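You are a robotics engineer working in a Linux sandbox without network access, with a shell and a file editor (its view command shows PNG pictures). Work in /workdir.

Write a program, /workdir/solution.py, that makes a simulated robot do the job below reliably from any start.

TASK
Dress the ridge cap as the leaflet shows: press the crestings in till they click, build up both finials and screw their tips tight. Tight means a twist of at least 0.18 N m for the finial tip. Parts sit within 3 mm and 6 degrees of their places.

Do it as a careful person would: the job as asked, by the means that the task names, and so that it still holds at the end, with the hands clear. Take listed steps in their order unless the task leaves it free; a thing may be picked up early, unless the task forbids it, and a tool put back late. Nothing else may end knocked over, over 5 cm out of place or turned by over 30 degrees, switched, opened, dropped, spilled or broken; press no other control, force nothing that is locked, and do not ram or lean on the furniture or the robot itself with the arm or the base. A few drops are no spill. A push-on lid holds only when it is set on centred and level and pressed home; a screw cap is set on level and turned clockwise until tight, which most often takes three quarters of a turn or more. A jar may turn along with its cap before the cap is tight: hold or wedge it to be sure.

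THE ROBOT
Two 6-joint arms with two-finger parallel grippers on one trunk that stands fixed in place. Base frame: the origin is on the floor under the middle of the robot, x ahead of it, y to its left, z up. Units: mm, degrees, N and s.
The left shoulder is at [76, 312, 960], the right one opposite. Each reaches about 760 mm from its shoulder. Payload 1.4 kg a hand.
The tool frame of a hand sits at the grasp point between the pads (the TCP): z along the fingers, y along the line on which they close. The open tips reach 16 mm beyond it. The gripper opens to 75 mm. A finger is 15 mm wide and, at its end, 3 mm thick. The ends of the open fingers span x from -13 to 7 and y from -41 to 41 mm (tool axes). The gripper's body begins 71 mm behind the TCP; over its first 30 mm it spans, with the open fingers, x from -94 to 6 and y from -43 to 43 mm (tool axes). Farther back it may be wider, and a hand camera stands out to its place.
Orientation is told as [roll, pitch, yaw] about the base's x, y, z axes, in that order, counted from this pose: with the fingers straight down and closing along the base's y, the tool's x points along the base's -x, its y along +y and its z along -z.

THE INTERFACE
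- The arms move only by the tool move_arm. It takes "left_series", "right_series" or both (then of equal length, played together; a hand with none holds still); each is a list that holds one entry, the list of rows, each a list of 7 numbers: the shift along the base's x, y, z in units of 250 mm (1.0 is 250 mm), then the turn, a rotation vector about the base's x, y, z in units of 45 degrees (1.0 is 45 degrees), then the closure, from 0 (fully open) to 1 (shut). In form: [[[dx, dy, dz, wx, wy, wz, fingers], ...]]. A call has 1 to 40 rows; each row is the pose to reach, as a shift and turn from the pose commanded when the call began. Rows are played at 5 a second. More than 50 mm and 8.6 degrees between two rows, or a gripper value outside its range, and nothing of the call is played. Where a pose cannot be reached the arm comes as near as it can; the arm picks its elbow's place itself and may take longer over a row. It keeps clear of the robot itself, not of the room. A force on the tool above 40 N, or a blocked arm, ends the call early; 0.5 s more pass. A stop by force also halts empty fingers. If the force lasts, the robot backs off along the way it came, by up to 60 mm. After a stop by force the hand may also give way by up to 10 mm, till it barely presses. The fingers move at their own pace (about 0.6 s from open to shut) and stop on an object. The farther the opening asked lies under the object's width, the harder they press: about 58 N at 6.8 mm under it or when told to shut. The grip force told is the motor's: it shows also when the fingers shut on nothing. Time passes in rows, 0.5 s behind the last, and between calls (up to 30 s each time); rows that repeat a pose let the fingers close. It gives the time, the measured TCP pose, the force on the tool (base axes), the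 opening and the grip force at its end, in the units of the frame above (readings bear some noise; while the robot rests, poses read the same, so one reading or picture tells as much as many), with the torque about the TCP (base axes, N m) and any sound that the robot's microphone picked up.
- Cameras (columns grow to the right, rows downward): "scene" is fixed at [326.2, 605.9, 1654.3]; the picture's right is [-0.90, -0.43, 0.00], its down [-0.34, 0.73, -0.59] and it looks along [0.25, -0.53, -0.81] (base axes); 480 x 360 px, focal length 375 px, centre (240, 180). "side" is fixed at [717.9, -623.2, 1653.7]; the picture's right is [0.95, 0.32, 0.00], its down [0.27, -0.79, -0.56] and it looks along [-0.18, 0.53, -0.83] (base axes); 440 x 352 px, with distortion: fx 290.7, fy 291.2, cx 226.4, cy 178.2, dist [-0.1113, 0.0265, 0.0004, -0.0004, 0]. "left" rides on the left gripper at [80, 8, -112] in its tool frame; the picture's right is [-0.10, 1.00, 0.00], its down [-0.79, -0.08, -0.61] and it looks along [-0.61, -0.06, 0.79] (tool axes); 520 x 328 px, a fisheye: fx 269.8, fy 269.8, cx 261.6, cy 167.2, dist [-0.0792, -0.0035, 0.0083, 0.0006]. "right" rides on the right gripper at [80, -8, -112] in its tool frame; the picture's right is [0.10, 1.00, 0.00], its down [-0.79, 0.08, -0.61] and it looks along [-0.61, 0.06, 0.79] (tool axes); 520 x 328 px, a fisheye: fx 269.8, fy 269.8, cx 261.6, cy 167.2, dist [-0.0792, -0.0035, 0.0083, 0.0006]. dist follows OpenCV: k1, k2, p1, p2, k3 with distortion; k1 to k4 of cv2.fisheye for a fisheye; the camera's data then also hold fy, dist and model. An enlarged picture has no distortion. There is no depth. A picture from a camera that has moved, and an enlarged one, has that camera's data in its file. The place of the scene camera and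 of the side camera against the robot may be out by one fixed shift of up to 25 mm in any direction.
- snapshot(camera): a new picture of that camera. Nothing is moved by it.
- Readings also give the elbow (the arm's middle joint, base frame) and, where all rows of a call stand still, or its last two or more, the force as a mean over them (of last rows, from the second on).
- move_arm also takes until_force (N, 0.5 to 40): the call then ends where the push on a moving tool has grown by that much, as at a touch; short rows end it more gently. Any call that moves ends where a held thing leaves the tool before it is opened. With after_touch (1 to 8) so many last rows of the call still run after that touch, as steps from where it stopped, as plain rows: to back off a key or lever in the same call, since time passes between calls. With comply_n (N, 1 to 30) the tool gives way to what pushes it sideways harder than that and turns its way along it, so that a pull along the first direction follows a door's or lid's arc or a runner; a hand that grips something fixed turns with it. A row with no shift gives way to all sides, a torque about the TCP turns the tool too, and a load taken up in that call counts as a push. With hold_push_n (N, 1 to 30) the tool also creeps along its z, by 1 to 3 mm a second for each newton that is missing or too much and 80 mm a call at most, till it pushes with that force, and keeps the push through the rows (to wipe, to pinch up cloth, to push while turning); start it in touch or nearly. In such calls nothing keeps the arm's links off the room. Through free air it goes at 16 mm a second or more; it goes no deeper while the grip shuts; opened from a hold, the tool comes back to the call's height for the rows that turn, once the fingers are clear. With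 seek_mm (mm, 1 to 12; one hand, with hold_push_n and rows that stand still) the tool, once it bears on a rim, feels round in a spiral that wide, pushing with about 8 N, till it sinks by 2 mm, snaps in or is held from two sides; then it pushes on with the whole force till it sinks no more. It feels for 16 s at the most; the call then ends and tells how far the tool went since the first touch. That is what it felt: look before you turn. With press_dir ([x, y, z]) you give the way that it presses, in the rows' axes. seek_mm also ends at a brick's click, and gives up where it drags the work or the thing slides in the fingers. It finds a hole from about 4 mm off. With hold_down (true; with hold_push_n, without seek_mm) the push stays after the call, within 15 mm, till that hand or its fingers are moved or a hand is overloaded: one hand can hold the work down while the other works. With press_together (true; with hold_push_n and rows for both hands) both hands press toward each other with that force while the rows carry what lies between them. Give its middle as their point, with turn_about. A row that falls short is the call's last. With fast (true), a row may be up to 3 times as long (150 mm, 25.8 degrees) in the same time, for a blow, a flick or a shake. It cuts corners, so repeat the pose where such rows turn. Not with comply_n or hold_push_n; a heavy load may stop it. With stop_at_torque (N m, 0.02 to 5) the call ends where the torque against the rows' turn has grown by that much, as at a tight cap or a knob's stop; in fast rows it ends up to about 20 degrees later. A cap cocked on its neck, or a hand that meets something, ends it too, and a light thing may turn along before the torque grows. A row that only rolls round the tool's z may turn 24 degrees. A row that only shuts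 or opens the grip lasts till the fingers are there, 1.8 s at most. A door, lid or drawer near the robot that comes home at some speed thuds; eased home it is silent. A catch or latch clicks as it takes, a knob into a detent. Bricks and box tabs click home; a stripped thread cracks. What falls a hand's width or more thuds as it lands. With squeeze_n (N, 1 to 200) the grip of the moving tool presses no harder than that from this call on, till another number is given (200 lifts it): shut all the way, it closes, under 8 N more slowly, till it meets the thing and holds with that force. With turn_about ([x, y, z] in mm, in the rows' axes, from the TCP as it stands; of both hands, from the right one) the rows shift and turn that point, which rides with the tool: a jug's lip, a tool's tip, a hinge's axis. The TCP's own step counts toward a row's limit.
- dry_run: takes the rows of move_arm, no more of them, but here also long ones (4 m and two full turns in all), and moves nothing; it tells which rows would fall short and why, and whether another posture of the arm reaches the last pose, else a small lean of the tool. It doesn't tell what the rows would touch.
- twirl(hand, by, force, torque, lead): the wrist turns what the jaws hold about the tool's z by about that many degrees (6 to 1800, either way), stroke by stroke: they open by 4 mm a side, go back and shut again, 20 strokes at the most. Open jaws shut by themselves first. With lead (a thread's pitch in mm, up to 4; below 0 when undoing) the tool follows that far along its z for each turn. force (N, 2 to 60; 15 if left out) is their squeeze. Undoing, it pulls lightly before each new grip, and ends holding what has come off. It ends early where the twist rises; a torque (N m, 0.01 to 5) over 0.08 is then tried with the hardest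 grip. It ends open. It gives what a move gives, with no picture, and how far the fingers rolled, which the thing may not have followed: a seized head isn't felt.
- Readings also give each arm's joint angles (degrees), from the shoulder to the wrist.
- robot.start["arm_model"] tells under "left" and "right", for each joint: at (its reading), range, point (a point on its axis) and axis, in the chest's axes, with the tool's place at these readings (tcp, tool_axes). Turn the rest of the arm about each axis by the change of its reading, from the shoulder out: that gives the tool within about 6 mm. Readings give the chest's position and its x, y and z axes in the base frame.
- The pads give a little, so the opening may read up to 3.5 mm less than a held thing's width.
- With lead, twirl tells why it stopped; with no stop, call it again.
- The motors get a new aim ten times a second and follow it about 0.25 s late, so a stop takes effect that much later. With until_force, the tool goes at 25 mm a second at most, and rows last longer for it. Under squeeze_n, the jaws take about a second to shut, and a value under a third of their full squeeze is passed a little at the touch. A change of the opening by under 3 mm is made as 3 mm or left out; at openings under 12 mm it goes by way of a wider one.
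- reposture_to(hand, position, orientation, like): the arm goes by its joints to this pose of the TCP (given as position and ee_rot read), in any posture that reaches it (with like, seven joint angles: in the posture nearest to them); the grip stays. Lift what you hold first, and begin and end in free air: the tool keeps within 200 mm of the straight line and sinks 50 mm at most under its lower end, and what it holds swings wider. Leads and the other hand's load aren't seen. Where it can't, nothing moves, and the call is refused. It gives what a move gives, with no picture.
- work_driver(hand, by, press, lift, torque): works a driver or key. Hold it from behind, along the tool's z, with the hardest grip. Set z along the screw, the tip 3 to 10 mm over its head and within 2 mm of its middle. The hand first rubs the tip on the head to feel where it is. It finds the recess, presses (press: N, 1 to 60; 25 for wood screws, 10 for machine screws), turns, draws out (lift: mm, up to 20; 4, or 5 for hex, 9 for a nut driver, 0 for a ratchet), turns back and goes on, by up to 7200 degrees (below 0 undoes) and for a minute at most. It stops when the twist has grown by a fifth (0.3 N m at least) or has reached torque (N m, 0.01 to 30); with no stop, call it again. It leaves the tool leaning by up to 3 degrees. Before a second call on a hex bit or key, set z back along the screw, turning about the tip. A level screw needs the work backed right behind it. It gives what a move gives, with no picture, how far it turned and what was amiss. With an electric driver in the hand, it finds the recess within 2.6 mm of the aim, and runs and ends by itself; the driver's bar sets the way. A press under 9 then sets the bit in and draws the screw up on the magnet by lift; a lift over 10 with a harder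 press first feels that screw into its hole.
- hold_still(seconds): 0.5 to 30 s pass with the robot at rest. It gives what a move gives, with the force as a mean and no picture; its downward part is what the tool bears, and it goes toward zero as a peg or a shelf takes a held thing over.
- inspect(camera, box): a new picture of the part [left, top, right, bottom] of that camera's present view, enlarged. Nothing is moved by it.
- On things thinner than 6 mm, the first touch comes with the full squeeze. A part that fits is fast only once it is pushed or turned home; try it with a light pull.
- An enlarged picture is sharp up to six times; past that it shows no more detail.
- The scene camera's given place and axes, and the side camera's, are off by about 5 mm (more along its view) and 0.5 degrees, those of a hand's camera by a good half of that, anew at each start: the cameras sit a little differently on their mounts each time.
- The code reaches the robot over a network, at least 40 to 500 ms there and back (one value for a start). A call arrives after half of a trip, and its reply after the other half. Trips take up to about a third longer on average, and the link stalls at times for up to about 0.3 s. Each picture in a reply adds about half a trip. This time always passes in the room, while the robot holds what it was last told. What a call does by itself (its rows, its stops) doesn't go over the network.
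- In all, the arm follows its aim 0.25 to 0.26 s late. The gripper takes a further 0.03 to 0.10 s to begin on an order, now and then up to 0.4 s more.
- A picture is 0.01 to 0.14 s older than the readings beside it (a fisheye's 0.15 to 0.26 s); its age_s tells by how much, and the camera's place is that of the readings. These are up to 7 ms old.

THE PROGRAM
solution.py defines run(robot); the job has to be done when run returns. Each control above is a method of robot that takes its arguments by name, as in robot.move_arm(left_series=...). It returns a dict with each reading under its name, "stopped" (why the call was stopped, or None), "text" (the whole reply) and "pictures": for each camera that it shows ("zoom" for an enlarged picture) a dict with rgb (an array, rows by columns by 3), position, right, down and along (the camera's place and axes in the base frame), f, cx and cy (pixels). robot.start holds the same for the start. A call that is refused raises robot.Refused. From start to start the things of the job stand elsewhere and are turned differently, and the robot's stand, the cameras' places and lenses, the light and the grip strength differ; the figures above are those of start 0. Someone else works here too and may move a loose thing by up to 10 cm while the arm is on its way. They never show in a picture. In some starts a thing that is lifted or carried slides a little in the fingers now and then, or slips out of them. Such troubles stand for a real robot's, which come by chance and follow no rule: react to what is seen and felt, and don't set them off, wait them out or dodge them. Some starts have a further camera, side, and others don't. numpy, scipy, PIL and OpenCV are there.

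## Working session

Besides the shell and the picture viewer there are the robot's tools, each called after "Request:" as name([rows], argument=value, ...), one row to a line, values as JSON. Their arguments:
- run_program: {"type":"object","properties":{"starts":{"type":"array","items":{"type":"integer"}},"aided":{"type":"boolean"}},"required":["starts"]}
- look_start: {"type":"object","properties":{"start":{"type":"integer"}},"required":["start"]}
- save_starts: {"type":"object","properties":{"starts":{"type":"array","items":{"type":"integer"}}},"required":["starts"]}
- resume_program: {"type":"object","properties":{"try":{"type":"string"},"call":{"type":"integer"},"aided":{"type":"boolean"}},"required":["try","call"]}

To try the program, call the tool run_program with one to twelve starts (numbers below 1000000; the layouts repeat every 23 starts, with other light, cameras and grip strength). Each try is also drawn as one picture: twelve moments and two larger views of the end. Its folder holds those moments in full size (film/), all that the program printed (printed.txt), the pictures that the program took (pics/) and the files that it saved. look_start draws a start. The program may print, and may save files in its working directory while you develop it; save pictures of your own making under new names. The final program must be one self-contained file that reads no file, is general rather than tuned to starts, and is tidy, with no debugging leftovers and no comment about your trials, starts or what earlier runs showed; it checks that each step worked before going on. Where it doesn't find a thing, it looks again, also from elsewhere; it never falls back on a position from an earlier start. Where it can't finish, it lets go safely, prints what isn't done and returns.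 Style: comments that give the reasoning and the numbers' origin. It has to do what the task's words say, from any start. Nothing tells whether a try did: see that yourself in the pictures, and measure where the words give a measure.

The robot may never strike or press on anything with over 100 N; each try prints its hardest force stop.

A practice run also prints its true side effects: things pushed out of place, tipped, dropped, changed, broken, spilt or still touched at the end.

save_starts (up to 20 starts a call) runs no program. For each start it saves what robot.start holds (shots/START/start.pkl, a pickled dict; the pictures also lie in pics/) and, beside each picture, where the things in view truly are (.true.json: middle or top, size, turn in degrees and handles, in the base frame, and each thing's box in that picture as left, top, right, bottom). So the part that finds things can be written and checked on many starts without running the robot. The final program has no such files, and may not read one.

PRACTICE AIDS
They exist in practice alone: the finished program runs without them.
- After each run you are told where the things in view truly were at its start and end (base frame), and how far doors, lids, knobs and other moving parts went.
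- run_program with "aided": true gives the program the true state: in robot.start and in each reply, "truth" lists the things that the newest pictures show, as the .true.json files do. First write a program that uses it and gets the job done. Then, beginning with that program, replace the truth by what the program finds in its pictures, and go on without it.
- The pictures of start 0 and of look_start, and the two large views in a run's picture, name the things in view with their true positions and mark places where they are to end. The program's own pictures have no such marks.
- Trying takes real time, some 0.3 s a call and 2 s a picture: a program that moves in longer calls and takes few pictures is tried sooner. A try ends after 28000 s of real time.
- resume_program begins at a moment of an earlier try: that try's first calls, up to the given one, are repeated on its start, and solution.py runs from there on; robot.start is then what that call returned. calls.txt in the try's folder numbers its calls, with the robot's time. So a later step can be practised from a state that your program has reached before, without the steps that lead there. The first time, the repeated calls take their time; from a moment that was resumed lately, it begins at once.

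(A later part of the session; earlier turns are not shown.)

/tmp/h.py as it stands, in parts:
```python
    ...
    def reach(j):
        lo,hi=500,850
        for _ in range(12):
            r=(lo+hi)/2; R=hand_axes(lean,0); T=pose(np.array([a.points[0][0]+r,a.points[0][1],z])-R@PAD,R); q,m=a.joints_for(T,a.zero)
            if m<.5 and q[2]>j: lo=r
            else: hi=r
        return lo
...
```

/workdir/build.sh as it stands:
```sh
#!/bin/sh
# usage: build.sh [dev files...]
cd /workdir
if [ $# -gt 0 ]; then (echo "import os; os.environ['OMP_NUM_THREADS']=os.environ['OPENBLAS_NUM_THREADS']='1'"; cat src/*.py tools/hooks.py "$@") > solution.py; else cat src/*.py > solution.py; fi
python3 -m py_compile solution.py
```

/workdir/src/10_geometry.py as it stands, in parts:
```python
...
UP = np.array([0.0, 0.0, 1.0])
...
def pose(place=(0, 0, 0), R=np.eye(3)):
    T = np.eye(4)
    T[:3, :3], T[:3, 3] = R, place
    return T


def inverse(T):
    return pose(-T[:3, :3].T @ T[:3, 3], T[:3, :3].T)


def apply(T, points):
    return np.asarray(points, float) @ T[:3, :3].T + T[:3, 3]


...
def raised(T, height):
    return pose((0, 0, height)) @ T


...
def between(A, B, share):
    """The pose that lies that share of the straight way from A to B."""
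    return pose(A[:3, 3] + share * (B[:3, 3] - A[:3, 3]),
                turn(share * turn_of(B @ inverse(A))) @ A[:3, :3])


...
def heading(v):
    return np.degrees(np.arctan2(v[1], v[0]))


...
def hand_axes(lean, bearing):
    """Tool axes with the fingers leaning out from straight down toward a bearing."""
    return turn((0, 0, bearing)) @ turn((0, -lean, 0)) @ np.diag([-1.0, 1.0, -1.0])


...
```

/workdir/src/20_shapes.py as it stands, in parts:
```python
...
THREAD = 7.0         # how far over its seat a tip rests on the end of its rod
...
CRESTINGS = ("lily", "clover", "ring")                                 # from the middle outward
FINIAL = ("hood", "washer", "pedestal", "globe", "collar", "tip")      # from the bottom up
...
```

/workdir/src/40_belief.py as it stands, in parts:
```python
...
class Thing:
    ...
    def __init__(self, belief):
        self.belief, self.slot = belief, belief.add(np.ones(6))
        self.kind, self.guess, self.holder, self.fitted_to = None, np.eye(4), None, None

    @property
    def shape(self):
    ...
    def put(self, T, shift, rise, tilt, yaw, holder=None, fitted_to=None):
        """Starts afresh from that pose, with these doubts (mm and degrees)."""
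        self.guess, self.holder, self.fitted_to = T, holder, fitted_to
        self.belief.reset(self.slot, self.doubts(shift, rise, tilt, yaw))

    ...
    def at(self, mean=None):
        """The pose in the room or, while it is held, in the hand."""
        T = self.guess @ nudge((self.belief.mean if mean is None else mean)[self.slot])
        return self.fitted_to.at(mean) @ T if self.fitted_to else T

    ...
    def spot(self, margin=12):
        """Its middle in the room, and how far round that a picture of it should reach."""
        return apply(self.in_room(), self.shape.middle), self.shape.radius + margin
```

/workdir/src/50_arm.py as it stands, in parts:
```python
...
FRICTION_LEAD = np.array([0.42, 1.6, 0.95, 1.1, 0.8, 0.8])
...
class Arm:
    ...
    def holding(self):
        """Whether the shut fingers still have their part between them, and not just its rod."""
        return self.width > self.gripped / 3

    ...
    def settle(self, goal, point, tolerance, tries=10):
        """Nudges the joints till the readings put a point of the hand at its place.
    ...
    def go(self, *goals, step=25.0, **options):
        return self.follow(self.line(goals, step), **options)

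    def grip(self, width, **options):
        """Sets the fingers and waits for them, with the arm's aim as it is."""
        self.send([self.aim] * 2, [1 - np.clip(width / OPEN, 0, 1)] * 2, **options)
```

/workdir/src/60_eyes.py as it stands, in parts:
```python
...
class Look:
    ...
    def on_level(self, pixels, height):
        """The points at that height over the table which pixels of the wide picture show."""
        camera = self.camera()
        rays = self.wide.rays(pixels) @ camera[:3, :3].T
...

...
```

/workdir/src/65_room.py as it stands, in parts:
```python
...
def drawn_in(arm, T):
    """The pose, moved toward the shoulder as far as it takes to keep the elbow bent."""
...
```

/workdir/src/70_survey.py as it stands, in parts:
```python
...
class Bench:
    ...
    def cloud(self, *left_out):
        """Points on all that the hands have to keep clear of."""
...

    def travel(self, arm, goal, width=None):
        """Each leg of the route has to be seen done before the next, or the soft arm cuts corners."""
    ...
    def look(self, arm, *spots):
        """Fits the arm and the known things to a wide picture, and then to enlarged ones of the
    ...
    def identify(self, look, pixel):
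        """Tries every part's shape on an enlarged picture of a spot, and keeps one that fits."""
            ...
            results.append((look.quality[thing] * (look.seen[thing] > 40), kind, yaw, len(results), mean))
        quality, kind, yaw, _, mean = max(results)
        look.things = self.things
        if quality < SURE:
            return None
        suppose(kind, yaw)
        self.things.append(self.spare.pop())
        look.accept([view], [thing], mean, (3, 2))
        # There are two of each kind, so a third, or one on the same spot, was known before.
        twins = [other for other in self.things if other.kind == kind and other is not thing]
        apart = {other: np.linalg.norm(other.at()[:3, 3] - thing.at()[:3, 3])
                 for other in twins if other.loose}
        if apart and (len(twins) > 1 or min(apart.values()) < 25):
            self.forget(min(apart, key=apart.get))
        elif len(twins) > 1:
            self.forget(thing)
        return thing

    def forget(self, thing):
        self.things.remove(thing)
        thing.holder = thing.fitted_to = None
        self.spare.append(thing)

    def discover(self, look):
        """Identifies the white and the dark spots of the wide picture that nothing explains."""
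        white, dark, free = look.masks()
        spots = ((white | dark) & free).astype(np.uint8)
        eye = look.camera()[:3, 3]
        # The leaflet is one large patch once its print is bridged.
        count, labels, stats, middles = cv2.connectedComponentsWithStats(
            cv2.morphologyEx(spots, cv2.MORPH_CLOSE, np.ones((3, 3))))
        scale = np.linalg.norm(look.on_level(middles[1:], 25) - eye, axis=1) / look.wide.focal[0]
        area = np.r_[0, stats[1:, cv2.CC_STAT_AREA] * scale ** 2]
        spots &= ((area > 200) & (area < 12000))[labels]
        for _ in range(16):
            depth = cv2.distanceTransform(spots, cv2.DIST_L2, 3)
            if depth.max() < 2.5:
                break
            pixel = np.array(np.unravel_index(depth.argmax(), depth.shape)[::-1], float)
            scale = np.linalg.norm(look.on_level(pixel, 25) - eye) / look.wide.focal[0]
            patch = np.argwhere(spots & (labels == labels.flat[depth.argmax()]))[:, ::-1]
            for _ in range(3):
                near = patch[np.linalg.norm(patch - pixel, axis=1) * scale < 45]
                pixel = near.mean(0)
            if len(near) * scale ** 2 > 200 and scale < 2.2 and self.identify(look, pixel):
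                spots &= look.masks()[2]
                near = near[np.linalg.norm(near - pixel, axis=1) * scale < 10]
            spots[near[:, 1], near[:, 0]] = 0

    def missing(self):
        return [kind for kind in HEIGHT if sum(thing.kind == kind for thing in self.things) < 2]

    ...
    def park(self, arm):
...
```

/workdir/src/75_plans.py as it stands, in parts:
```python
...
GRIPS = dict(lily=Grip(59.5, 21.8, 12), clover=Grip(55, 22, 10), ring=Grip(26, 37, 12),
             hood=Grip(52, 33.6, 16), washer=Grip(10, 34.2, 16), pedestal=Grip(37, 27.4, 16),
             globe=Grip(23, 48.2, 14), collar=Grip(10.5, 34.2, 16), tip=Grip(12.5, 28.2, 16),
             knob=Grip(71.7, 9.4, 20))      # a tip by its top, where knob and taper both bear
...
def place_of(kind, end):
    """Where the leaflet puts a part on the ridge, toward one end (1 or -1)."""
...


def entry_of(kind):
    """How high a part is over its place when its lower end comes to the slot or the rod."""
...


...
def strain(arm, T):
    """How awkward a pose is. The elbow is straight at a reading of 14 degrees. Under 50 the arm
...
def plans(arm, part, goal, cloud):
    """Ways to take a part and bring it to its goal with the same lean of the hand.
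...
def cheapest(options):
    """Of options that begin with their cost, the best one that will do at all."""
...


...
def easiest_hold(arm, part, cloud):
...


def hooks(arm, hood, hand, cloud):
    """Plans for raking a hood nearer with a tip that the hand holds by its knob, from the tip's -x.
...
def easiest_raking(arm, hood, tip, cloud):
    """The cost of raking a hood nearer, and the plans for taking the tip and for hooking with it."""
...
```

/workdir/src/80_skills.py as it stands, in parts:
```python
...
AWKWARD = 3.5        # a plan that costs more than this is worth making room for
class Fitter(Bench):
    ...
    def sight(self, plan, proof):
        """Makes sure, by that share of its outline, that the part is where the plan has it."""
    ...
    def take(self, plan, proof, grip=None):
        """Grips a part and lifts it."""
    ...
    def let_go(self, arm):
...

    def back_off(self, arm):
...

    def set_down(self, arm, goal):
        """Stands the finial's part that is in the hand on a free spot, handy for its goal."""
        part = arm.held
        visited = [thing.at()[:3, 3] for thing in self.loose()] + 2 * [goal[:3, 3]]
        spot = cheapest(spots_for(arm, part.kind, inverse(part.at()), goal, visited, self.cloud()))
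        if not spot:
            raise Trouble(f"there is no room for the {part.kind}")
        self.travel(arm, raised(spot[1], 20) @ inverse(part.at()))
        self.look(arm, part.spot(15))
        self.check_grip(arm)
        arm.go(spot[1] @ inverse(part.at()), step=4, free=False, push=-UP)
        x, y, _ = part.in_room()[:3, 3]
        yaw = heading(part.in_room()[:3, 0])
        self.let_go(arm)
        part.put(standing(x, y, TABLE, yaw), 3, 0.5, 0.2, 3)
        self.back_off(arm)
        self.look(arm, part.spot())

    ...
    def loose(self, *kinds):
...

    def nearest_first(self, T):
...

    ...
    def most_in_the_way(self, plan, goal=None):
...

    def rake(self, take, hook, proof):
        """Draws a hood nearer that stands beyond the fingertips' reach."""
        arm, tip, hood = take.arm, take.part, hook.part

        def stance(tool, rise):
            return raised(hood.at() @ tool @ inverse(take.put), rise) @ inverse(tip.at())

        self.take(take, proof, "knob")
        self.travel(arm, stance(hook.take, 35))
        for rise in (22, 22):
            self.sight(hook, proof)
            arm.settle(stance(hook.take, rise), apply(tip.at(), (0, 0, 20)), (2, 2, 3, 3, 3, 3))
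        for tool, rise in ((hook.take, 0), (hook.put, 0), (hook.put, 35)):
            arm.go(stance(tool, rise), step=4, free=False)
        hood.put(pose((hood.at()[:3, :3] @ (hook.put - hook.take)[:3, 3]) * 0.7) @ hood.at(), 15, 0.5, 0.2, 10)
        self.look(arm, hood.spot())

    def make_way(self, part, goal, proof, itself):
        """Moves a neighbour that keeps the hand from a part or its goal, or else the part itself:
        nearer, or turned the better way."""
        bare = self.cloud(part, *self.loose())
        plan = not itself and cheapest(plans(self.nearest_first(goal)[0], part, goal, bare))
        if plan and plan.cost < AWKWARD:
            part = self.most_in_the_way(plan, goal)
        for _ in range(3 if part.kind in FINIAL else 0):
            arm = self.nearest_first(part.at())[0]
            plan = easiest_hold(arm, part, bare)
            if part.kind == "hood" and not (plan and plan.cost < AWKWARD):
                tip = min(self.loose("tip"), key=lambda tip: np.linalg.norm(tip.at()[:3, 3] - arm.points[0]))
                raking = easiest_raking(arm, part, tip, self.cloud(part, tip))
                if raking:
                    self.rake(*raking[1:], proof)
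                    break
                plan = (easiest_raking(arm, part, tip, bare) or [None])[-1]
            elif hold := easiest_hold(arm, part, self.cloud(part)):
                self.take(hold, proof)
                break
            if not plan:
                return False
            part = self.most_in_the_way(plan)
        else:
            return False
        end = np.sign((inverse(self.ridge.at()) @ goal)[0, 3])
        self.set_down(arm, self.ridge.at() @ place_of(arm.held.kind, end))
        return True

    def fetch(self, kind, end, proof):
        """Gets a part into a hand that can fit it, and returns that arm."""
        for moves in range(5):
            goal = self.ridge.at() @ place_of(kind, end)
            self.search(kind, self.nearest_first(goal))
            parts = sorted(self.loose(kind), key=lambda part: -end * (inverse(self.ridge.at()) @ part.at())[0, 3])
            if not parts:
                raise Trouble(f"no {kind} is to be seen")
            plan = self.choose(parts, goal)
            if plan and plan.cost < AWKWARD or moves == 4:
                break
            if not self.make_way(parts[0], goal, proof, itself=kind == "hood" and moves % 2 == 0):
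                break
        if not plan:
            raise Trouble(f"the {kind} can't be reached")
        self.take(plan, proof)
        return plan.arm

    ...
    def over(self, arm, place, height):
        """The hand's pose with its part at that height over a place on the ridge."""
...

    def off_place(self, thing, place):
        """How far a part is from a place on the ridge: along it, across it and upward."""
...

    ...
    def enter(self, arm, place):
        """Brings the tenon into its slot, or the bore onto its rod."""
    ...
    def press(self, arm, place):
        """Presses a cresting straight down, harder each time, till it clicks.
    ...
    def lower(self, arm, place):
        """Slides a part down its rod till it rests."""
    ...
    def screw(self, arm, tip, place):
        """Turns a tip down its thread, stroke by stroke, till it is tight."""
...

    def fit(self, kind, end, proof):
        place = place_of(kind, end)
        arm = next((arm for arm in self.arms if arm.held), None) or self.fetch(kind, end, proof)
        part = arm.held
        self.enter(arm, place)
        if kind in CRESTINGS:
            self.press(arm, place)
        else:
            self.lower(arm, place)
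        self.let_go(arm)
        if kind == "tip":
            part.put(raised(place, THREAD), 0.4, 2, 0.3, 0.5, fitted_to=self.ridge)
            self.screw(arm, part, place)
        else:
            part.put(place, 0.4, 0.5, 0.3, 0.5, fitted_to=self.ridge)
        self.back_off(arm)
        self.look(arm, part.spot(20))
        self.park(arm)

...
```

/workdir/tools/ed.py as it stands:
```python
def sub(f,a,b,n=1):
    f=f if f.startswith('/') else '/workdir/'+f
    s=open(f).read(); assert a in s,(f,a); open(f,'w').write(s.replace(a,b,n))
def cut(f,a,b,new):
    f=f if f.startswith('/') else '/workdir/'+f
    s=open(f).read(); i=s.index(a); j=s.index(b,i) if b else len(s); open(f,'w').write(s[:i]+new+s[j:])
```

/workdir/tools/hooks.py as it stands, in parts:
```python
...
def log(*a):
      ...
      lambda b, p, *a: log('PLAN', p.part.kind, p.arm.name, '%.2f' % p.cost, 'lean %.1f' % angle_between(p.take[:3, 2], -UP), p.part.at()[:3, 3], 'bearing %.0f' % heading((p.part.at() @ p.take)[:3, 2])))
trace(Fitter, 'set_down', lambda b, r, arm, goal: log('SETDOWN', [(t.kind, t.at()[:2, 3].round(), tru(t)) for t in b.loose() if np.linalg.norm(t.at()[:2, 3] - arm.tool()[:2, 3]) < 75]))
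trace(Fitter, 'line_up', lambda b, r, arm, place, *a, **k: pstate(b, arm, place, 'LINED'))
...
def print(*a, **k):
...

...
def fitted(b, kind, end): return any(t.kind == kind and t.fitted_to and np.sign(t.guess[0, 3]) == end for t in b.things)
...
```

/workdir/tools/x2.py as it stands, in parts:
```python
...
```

View /workdir/v/m.png

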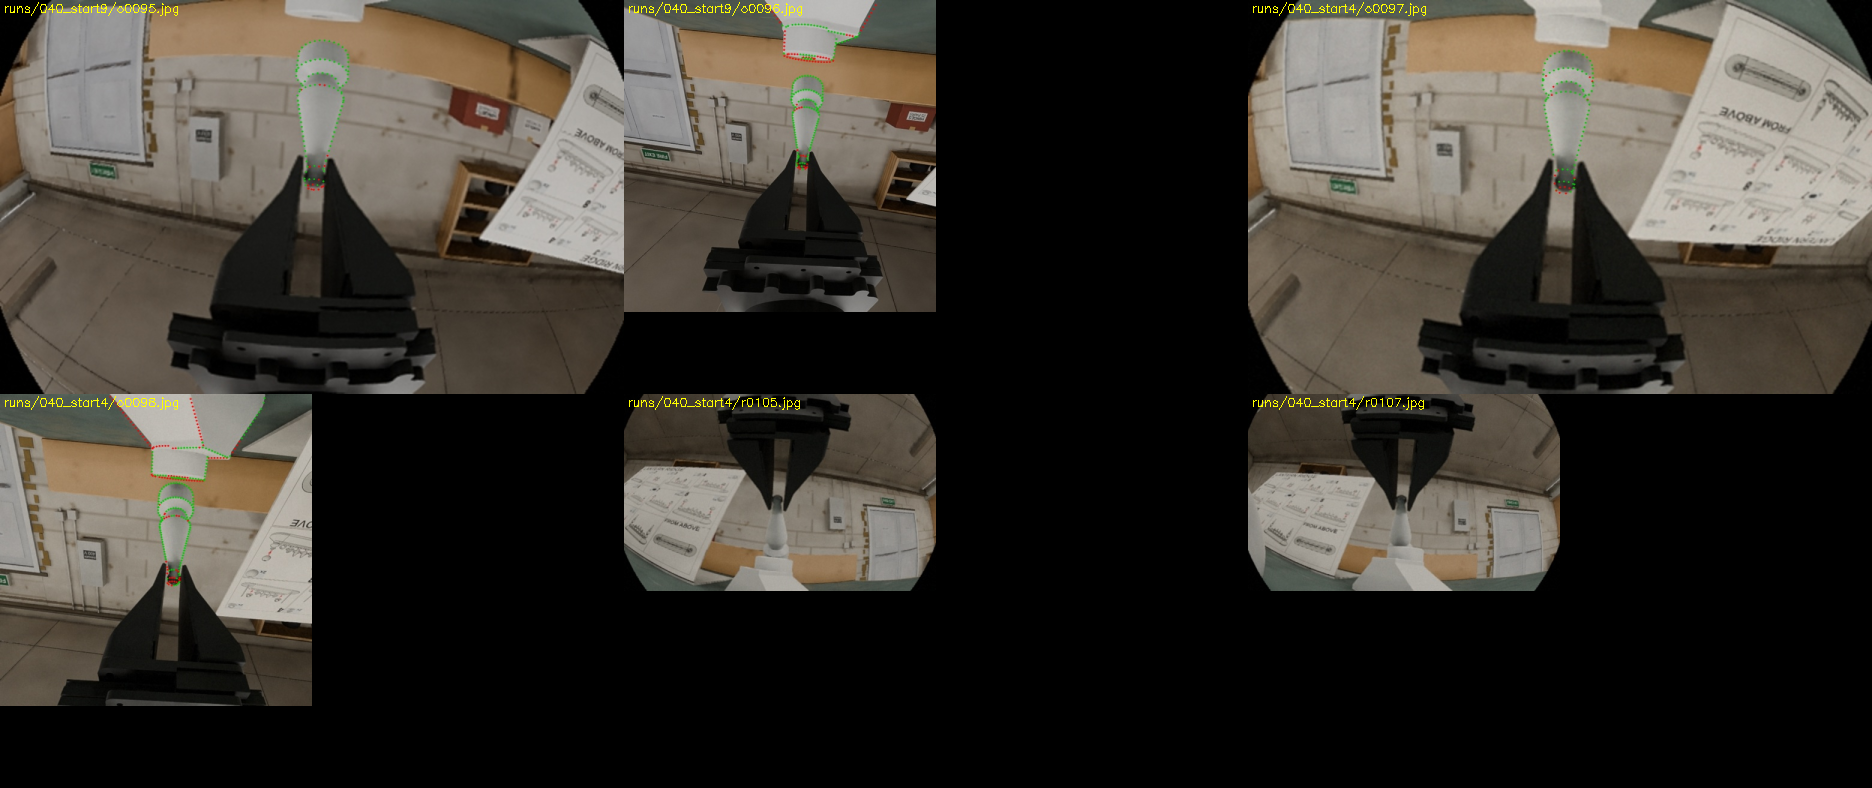

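```bash
cd /workdir && PYTHONPATH=tools python3 - <<'E'
from ed import *
s=open('src/80_skills.py').read()
a=s.index('    def rake('); b=s.index('    def make_way(')
s=s[:a]+'''    def rake(self, take, hook, proof):
        """Draws a hood nearer that stands beyond the fingertips' reach."""
        arm, tip, hood = take.arm, take.part, hook.part

        def stance(drawn, rise):
            tool = hood.at() @ between(hook.take, hook.put, drawn)
            return raised(tool @ inverse(take.put), rise) @ inverse(tip.at())

        self.take(take, proof, "knob")
        # From the level hand only the neck is in view, so the hood is first seen from a steeper one.
        start = stance(0, 45)
        self.travel(arm, drawn_in(arm, pose(start[:3, 3], hand_axes(42, heading(start[:3, 2])))))
        self.sight(hook, proof)
        self.travel(arm, stance(0, 30))
        for _ in range(2):
            self.look(arm, hood.spot())
            arm.settle(stance(0, 20), apply(tip.at(), (0, 0, 20)), (2, 2, 3, 3, 3, 3))
        for drawn, rise in ((0, -2), (1, 0), (0.8, 5), (0.8, 35)):
            arm.go(stance(drawn, rise), step=4, free=False)
        hood.put(pose((stance(0.8, 0) - stance(0, 0))[:3, 3]) @ hood.at(), 15, 0.5, 0.2, 10)
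        self.look(arm, hood.spot())

'''+s[b:]
a=s.index('    def make_way('); b=s.index('    def fetch(')
s=s[:a]+'''    def pick_up(self, part, proof, depth=3):
        """Takes up the part, or a tip with which it has raked it nearer, or else a neighbour that
        is in the way of that. Returns the arm, if any of this can be done."""
        arm, bare = self.nearest_first(part.at())[0], self.cloud(*self.loose())
        plan, tips = easiest_hold(arm, part, bare), self.loose("tip")
        if part.kind == "hood" and tips and not (plan and plan.cost < AWKWARD):
            tip = min(tips, key=lambda tip: np.linalg.norm(tip.at()[:3, 3] - arm.points[0]))
            if raking := easiest_raking(arm, part, tip, self.cloud(part, tip)):
                self.rake(*raking[1:], proof)
                return arm
            plan = (easiest_raking(arm, part, tip, bare) or [None])[-1]
        elif hold := easiest_hold(arm, part, self.cloud(part)):
            self.take(hold, proof)
            return arm
        return plan and depth and self.pick_up(self.most_in_the_way(plan), proof, depth - 1)

    def make_way(self, part, goal, proof, itself):
        """Moves a neighbour that keeps the hand from a part or its goal, or else the part itself:
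        nearer, or turned the better way."""
        bare = self.cloud(part, *self.loose())
        plan = not itself and cheapest(plans(self.nearest_first(goal)[0], part, goal, bare))
        if plan and plan.cost < AWKWARD:
            part = self.most_in_the_way(plan, goal)
        arm = part.kind in FINIAL and self.pick_up(part, proof)
        if arm:
            self.set_down(arm)
        return bool(arm)

'''+s[b:]
s=s.replace('''    def set_down(self, arm, goal):
        """Stands the finial's part that is in the hand on a free spot, handy for its goal."""
        part = arm.held
''','''    def set_down(self, arm):
        """Stands the finial's part that is in the hand on a free spot, handy for this arm's rod."""
        part = arm.held
        goal = min((self.ridge.at() @ place_of(part.kind, end) for end in (1, -1)),
                   key=lambda T: np.linalg.norm(T[:3, 3] - arm.points[0]))
''')
a=s.index('    def fit(')
s=s[:a]+'''    def fitted(self, kind, end):
        return next((thing for thing in self.things
                     if thing.kind == kind and thing.fitted_to and thing.guess[0, 3] * end > 0), None)

    def fit(self, kind, end, proof):
        place = place_of(kind, end)
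        arm, part = self.nearest_first(self.ridge.at() @ place)[0], self.fitted(kind, end)
        if not part:
            arm = next((arm for arm in self.arms if arm.held), None) or self.fetch(kind, end, proof)
            part = arm.held
            self.enter(arm, place)
            if kind in CRESTINGS:
                self.press(arm, place)
            else:
                self.lower(arm, place)
            self.let_go(arm)
            part.put(raised(place, THREAD * (kind == "tip")), 0.4, 2 if kind == "tip" else 0.5, 0.3, 0.5,
                     fitted_to=self.ridge)
        if kind == "tip":
            self.screw(arm, part, place)
        self.back_off(arm)
        self.look(arm, part.spot(20))
        self.park(arm)

    def recover(self, kind, end):
        """Brings the hands up clear. A part that has left its hand has to be found anew, and one
        that can't be fitted as it is held is set down."""
        place = place_of(kind, end)
        for arm in self.arms:
            # What it has learnt of its friction while it was held up by something is worthless.
            arm.lead, arm.droop, part = FRICTION_LEAD, np.zeros(6), arm.held
            if part and not arm.holding():
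                arm.grip(GRIPS[part.kind].width + GRIPS[part.kind].spare)
                arm.held = None
                self.forget(part)
            elif part and np.linalg.norm(self.off_place(part, place)[:2]) < 10:
                arm.go(self.over(arm, place, entry_of(kind) + 18), step=8, free=False, push=UP)
            if arm.held and part.kind in FINIAL and (part.kind != kind or strain(arm, self.over(arm, place, 0)) > AWKWARD):
                self.set_down(arm)

    def fill(self, kind, end):
        for attempt in range(6):
            try:
                if attempt:
                    self.recover(kind, end)
                # A part that is found again where it seemed to be gone is just hard to make out.
                return self.fit(kind, end, proof=0.25 if attempt else 0.45)
            except Trouble as trouble:
                if attempt == 5:
                    raise
                print(f"Trying again: {trouble}.")
'''
open('src/80_skills.py','w').write(s)

sub('src/40_belief.py','''        self.kind, self.guess, self.holder, self.fitted_to = None, np.eye(4), None, None
''','''        self.kind, self.guess, self.holder, self.fitted_to = None, np.eye(4), None, None
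        self.credit = 0.0        # the share of its outline that the last lookout to show it proved
''')
s=open('src/70_survey.py').read()
a=s.index('        # There are two of each kind'); b=s.index('    def forget(')
s=s[:a]+'''        thing.credit = look.quality[thing]
        # One on the same spot was known before. There are two of a kind, so a third is a mistake.
        twins = [other for other in self.things if other.kind == kind]
        for other in twins[:-1]:
            if other.loose and np.linalg.norm((other.at() - thing.at())[:3, 3]) < 25:
                other.credit = 0
        weakest = min((other for other in twins if other.loose), key=lambda other: other.credit)
        if len(twins) > 2 or weakest.credit == 0:
            self.forget(weakest)
        return thing

'''+s[b:]
s=s.replace('''        """Identifies the white and the dark spots of the wide picture that nothing explains."""
''','''        """Drops what the wide picture fails to show, and identifies its white and dark spots that
        nothing explains."""
        for thing in [thing for thing in self.things if thing.loose and look.seen[thing] > 25]:
            thing.credit = look.proof[thing]
            if thing.credit < 0.3:
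                self.forget(thing)
''')
s=s.replace('''            if len(near) * scale ** 2 > 200 and scale < 2.2 and self.identify(look, pixel):
''','''            if (len(near) * scale ** 2 > 200 and scale < 2.2 and not self.by_leaflet(look.on_level(pixel, 25))
                    and self.identify(look, pixel)):
''')
s=s.replace('''    def missing(self):
''','''    def by_leaflet(self, point):
        """Whether a point lies behind the ridge, where the leaflet stands and shows parts of its own."""
        ridge = self.ridge.at()
        along, across, _ = apply(inverse(ridge), point)
        return abs(along) < 240 and across * np.sign(ridge[0, 1]) > 60

    def missing(self):
''')
open('src/70_survey.py','w').write(s)
sub('tools/hooks.py',"lambda b, r, arm, goal: log('SETDOWN'","lambda b, r, arm: log('SETDOWN'")
E
./build.sh tools/x2.py
```

```text
(no output)
```

```bash
cd /workdir && echo 'few_strokes(3)' > tools/x1.py && ./build.sh tools/x1.py
```

```text
(no output)
```

Request:
run_program(starts=[9,5], aided=true)

```text
start 9: the program ran to its end; ended at 1491 s after 1132 calls; force stops 0; side effects: none; picture: runs/041_start9/film.png
truly, at the start (base frame, mm): end hood middle [718.0, 359.0, 767.0], turned 87.0 degrees; weather washer middle [468.0, 210.0, 744.0], turned 58.0 degrees; finial pedestal middle [551.0, 127.0, 758.0], turned 101.0 degrees; finial globe middle [570.0, 368.0, 762.0], turned 111.0 degrees; finial collar middle [527.0, 241.0, 746.0], turned 83.0 degrees; end hood middle [799.0, -425.0, 767.0], turned -110.0 degrees; weather washer middle [618.0, -515.0, 744.0], turned -121.0 degrees; finial pedestal middle [459.0, -445.0, 758.0], turned -93.0 degrees; finial globe middle [558.0, -332.0, 762.0],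 turned -123.0 degrees; finial collar middle [585.0, -400.0, 746.0], turned -86.0 degrees; lily cresting middle [474.0, 64.0, 793.0], turned -94.0 degrees; clover cresting middle [470.0, -8.0, 783.0], turned -94.0 degrees; ring cresting middle [479.0, 136.0, 774.0], turned -94.0 degrees; finial tip middle [458.0, 376.0, 779.0], turned -88.0 degrees; lily cresting middle [471.0, -228.0, 793.0], turned -115.0 degrees; clover cresting middle [533.0, -98.0, 783.0], turned -115.0 degrees
truly, at the end (base frame, mm): end hood middle [670.0, 143.0, 775.0], turned 89.0 degrees; weather washer middle [670.0, 127.0, 806.0], turned 80.0 degrees; finial pedestal middle [670.0, 128.0, 828.0], turned 92.0 degrees; finial globe middle [670.0, 128.0, 868.0], turned 72.0 degrees; finial collar middle [670.0, 128.0, 896.0], turned 84.0 degrees; end hood middle [671.0, -243.0, 775.0], turned -90.0 degrees; weather washer middle [669.0, -229.0, 806.0], turned -53.0 degrees; finial pedestal middle [670.0, -229.0, 828.0], turned -62.0 degrees; finial globe middle [669.0, -229.0, 868.0], turned -112.0 degrees; finial collar middle [670.0, -228.0, 896.0], turned -65.0 degrees; lily cresting middle [670.0, -26.0, 825.0], turned -90.0 degrees; clover cresting middle [670.0, 24.0, 816.0], turned -90.0 degrees; ring cresting middle [670.0, 74.0, 806.0], turned -90.0 degrees; finial tip middle [670.0, 127.0, 948.0], turned -57.0 degrees; lily cresting middle [670.0, -76.0, 825.0], turned -90.0 degrees; clover cresting middle [670.0, -126.0, 816.0], turned -90.0 degrees
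Trying again: the pedestal isn't where it was.
The ridge cap is dressed and both tips are tight.

start 5: the program ran to its end; ended at 1707 s after 1083 calls; force stops 0; side effects: none; picture: runs/041_start5/film.png
truly, at the start (base frame, mm): end hood middle [683.0, 263.0, 767.0], turned 93.0 degrees; weather washer middle [479.0, 234.0, 744.0], turned 87.0 degrees; finial pedestal middle [559.0, 288.0, 758.0], turned 71.0 degrees; finial globe middle [584.0, 368.0, 762.0], turned 89.0 degrees; finial collar middle [449.0, 294.0, 746.0], turned 90.0 degrees; end hood middle [695.0, -418.0, 767.0], turned -95.0 degrees; weather washer middle [453.0, -474.0, 744.0], turned -98.0 degrees; finial pedestal middle [503.0, -408.0, 758.0], turned -110.0 degrees; finial globe middle [553.0, -320.0, 762.0], turned -89.0 degrees; finial collar middle [445.0, -329.0, 746.0], turned -96.0 degrees; lily cresting middle [515.0, 79.0, 793.0], turned -109.0 degrees; clover cresting middle [492.0, 10.0, 783.0], turned -109.0 degrees; ring cresting middle [539.0, 147.0, 774.0], turned -109.0 degrees; finial tip middle [437.0, 400.0, 779.0], turned -92.0 degrees; lily cresting middle [457.0, -245.0, 793.0], turned -92.0 degrees; clover cresting middle [461.0, -101.0, 783.0], turned -92.0 degrees
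truly, at the end (base frame, mm): end hood middle [670.0, 143.0, 775.0], turned 90.0 degrees; weather washer middle [670.0, 128.0, 806.0], turned 88.0 degrees; finial pedestal middle [671.0, 127.0, 828.0], turned 50.0 degrees; finial globe middle [670.0, 127.0, 868.0], turned 61.0 degrees; finial collar middle [669.0, 127.0, 896.0], turned 91.0 degrees; end hood middle [670.0, -243.0, 775.0], turned -90.0 degrees; weather washer middle [670.0, -228.0, 806.0], turned -74.0 degrees; finial pedestal middle [670.0, -228.0, 828.0], turned -90.0 degrees; finial globe middle [669.0, -228.0, 868.0], turned -67.0 degrees; finial collar middle [669.0, -229.0, 896.0], turned -84.0 degrees; lily cresting middle [670.0, -26.0, 825.0], turned -90.0 degrees; clover cresting middle [670.0, 24.0, 816.0], turned -90.0 degrees; ring cresting middle [670.0, 74.0, 806.0], turned -89.0 degrees; finial tip middle [670.0, 127.0, 948.0], turned -63.0 degrees; lily cresting middle [670.0, -76.0, 825.0], turned -91.0 degrees; clover cresting middle [670.0, -126.0, 816.0], turned -90.0 degrees
Trying again: the hood isn't in the hand.
The ridge cap is dressed and both tips are tight.
```

```bash
cd /workdir; W=170 ./E 041 "TROUBLE|Error|thud|EXTRA|RAKE|MOVED|SETDOWN|INHAND|SURVEYED|tip h" 45
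```

```text
== runs/041_start5
[71 108s] SURVEYED missing []
[109 172s] EXTRA {'heard': 'snap', 'stopped in row 7 (right hand)': 'the arm was blocked; the commanded pose is now the measured one'}
[196 321s] EXTRA {'heard': 'snap'}
[242 403s] EXTRA {'heard': 'snap'}
[296 483s] EXTRA {'heard': 'snap'}
[355 568s] EXTRA {'heard': 'snap'}
[398 630s] EXTRA {'heard': 'snap'}
[431 680s] EXTRA {'stopped in row 7 (left hand)': 'the held thing left the tool; the commanded pose is now the measured one'}
[431 680s] TROUBLE Trying again: the hood isn't in the hand.
[985 1801s] tip h 7.2 ridge [664.64 -51.76 740.51] [671, 128, 949] yaw -114 tilt 0 z [909, 988] err [-7.66 -2.46 -0.6 ]
[1066 2047s] tip h 8.4 ridge [665.91 -50.78 740.49] 
== runs/041_start9
[58 73s] SURVEYED missing []
[107 138s] EXTRA {'heard': 'snap', 'stopped in row 7 (right hand)': 'the arm was blocked; the commanded pose is now the measured one'}
[154 204s] EXTRA {'heard': 'snap'}
[205 278s] EXTRA {'heard': 'snap'}
[250 346s] EXTRA {'heard': 'snap'}
[273 375s] MOVED finial pedestal [578. 172. 758.] yaw 101 tilt 0
[274 375s] MOVED finial pedestal [584. 184. 758.] yaw 101 tilt 0
[306 424s] EXTRA {'heard': 'snap'}
[361 492s] EXTRA {'heard': 'snap'}
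[394 537s] INHAND hood [ 0.38 1.01 -1.09] [0.22 0.14 0.09] q 0.86 w 31.7 [711, 358, 793] yaw 87 tilt 2 z [764, 822] err [-6.52 1.95 0.25]
[425 594s] RAKE 1.2199395372860238 [ 801.57 -410.34 739.73] -110.03565718953398
[477 650s] MOVED end hood [ 760. -424. 767.] yaw -109 tilt 0
[482 657s] RAKED [ 762.68 -408.73 740.02] -108.9037122050074 [760, -424, 767] yaw -109 tilt 0 z [740, 794] err [-2. 1.34 0.14]
[495 679s] SETDOWN [('tip', array([ 552., -529.]), '')]
[578 809s] INHAND washer [ 0.07 0.11 -1.98] [ 0.71 0.11 -0. ] q 0.90 w 32 [471, 211, 791] yaw 58 tilt 1 z [787, 795] err [-5.21 -2.28 -0.29]
[662 951s] TROUBLE Trying again: the pedestal isn't where it was.
[1041 1623s] tip h 7.6 ridge [664.14 -49.1 740.56] [670, 128, 949] yaw -107 tilt 0 z [909, 988] err [-7. 0.16 -0.34]
[1044 1653s] MOVED finial tip [671. 128. 948.] yaw 149 tilt 0
[1084 1779s] INHAND tip [-0.11 1.47 -1.03] [-0.07 -0.32 -0. ] q 0.94 w 25.9 
[1110 1852s] tip h 7.5 ridge [664.92 -48.49 740.53] 
```

```bash
cd /workdir && awk '/PLAN hood left/{f=1} f' runs/041_start5/log.txt | sed 's/  */ /g' | cut -c1-210 | head -42; sed -n '428,436p' runs/041_start5/calls.txt
```

```text
[406 647s] PLAN hood left 0.93 lean 57.5 [676.94 246.77 740.29] bearing 4
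[410 655s] fit l [410] d [ 0.31 -1.22 1.91] [ 0.05 -0.21 -0.3 ] ridge:0.74/184 hood:0.73/106 clover:0.88/17 ring:0.83/81
[411 656s] fit l [411] d [-0. 0.05 0.09] [ 0.01 -0.02 -0. ] ridge:0.62/26 hood:0.77/139
[411 656s] sight hood 0.77
[414 659s] fit l [414] d [0.03 0.2 0.28] [-0. -0. -0.02] ridge:0.75/190 hood:0.76/135 clover:0.73/49 ring:0.66/87
[415 660s] fit l [415] d [-0.03 0.02 -0.01] [-0.01 -0.01 0. ] ridge:0.61/27 hood:0.83/186
[415 660s] sight hood 0.83
[419 664s] settle [-1.2 1.37 -4.01 -0.2 0.66 -0.06] -> [ 0.38 0.31 -0.86 0.45 0.08 0.4 ] tries 4 J3 89
[421 665s] fit l [421] d [-0.03 -0.03 0.21] [ 0.07 0.03 -0.07] ridge:0.75/198 hood:0.88/151 pedestal:0.89/9 clover:0.73/58 ring:0.66/87
[422 667s] fit l [422] d [-0.06 0.03 -0.03] [-0.01 0.02 0. ] ridge:0.64/30 hood:0.87/188
[422 667s] sight hood 0.88
[425 669s] settle [ 0.27 0.63 -6.19 0.25 0.03 0.49] -> [-1.26 -1.16 -0.93 -0.1 0.68 -0.23] tries 3 J3 88
[429 675s] fit l [429] d [ 0.02 -1.13 0.12] [-0.03 -0.02 -0.13] ridge:0.68/201 clover:0.88/44 ring:0.83/87
[429 675s] fit l [429] d [-0. 0. 0.] [ 0.01 0. -0.01] hood:0.78/165
[430 677s] fit l [430] d [-0.01 0. -0.03] [-0.01 0. 0. ] ridge:0.63/29 hood:0.80/158
[430 677s] TAKEN hood w 33.1 in-hand off [ 0.32 2.29 -0.83] [ 0.64 -0.41 0. ] TRUE [677.0, 265.0, 798.0] yaw 93.0 tilt 2 z [769.0, 827.0] err [-5.6 -1.53 0.07]
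[431 680s] EXTRA {'stopped in row 7 (left hand)': 'the held thing left the tool; the commanded pose is now the measured one'}
[431 680s] TROUBLE Trying again: the hood isn't in the hand.
[431 680s] CHECKPOINT trouble431 431
[432 680s] sync left True
[437 685s] fit l [437] d [ 0.87 0.37 -1.95] [-0.04 0.11 0.47] ridge:0.66/293 pedestal:0.80/49 globe:0.88/33 lily:0.61/74 clover:0.70/67 clover:0.74/59 ring:0.66/49 lily:0.60/69 ring:0.74/33 hood:0.86/37 globe:0
[438 687s] fit l [438] d [-0.57 -0.48 0.2 ] [ 0.03 -0.01 0.01] hood:0.76/309
[438 687s] ident ('hood', array([678., 243., 740.]), '0.76') [657. 244. 765.]
[439 690s] ident None [659. 202. 765.]
[440 691s] ident None [ 468. -224. 765.]
[442 702s] PLAN hood left 0.95 lean 57.5 [678.47 243.24 739.54] bearing 9
[446 712s] fit l [446] d [ 0.36 -0.13 1.06] [ 0.02 -0.17 -0.07] ridge:0.74/172 ring:0.84/66 hood:0.83/104
[447 713s] fit l [447] d [0.03 0.02 0.18] [ 0.05 -0.01 -0.02] ridge:0.69/25 hood:0.74/141
[447 713s] sight hood 0.83
[450 716s] fit l [450] d [-0.23 0.72 0.33] [0.09 0.08 0.04] ridge:0.64/194 pedestal:0.57/14 globe:1.00/9 ring:0.68/84 hood:0.85/170
[451 717s] fit l [451] d [ 0.01 -0.05 0.09] [-0. -0.04 0.01] ridge:0.67/30 hood:0.87/189
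[451 717s] sight hood 0.87
[456 722s] settle [ 3.66 -2. 2.65 -0.39 -0.87 0.06] -> [ 0.97 -0.06 -0.5 0.3 0.08 0.25] tries 5 J3 87
[458 724s] fit l [458] d [-0.01 -0.31 0.24] [-0.03 -0.01 -0.06] ridge:0.76/194 ring:0.62/83 hood:0.80/147
[459 725s] fit l [459] d [-0.06 0.01 -0.02] [-0. 0.01 0.01] ridge:0.66/29 hood:0.87/189
[459 725s] sight hood 0.87
[461 728s] settle [ 0.85 0.06 -5.07 0.17 0.06 0.34] -> [ 0.52 -1.48 0.59 -0.28 0.43 -0.29] tries 2 J3 87
[465 735s] fit l [465] d [-0.19 -1.2 -0.26] [ 0.05 0.03 -0.18] ridge:0.71/185 ring:0.70/75
[465 735s] fit l [465] d [0. 0. 0.] [ 0.01 0. -0.02] hood:0.82/153
[466 736s] fit l [466] d [0.05 0.01 0.11] [ 0.02 -0.03 -0.01] ridge:0.68/30 hood:0.86/148
[466 736s] TAKEN hood w 32.3 in-hand off [0.2 0.56 0.36] [ 0.53 -0.26 -0.29] TRUE [680.0, 262.0, 799.0] yaw 88.0 tilt 2 z [770.0, 827.0] err [-5. -1.35 -0.83]
[471 747s] fit l [471] d [-0.42 0.46 -1.34] [0.14 0.2 0. ] lily:0.91/13
428 630.5 s move_arm
429 630.9 s snapshot
430 631.7 s inspect
431 634.8 s move_arm
432 636.0 s reposture_to
433 637.8 s move_arm
434 641.0 s move_arm
435 642.4 s move_arm
436 643.7 s move_arm
```

```bash
cd /workdir && echo 'few_strokes(1)' > tools/x1.py && ./build.sh tools/x1.py
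```

```text
(no output)
```

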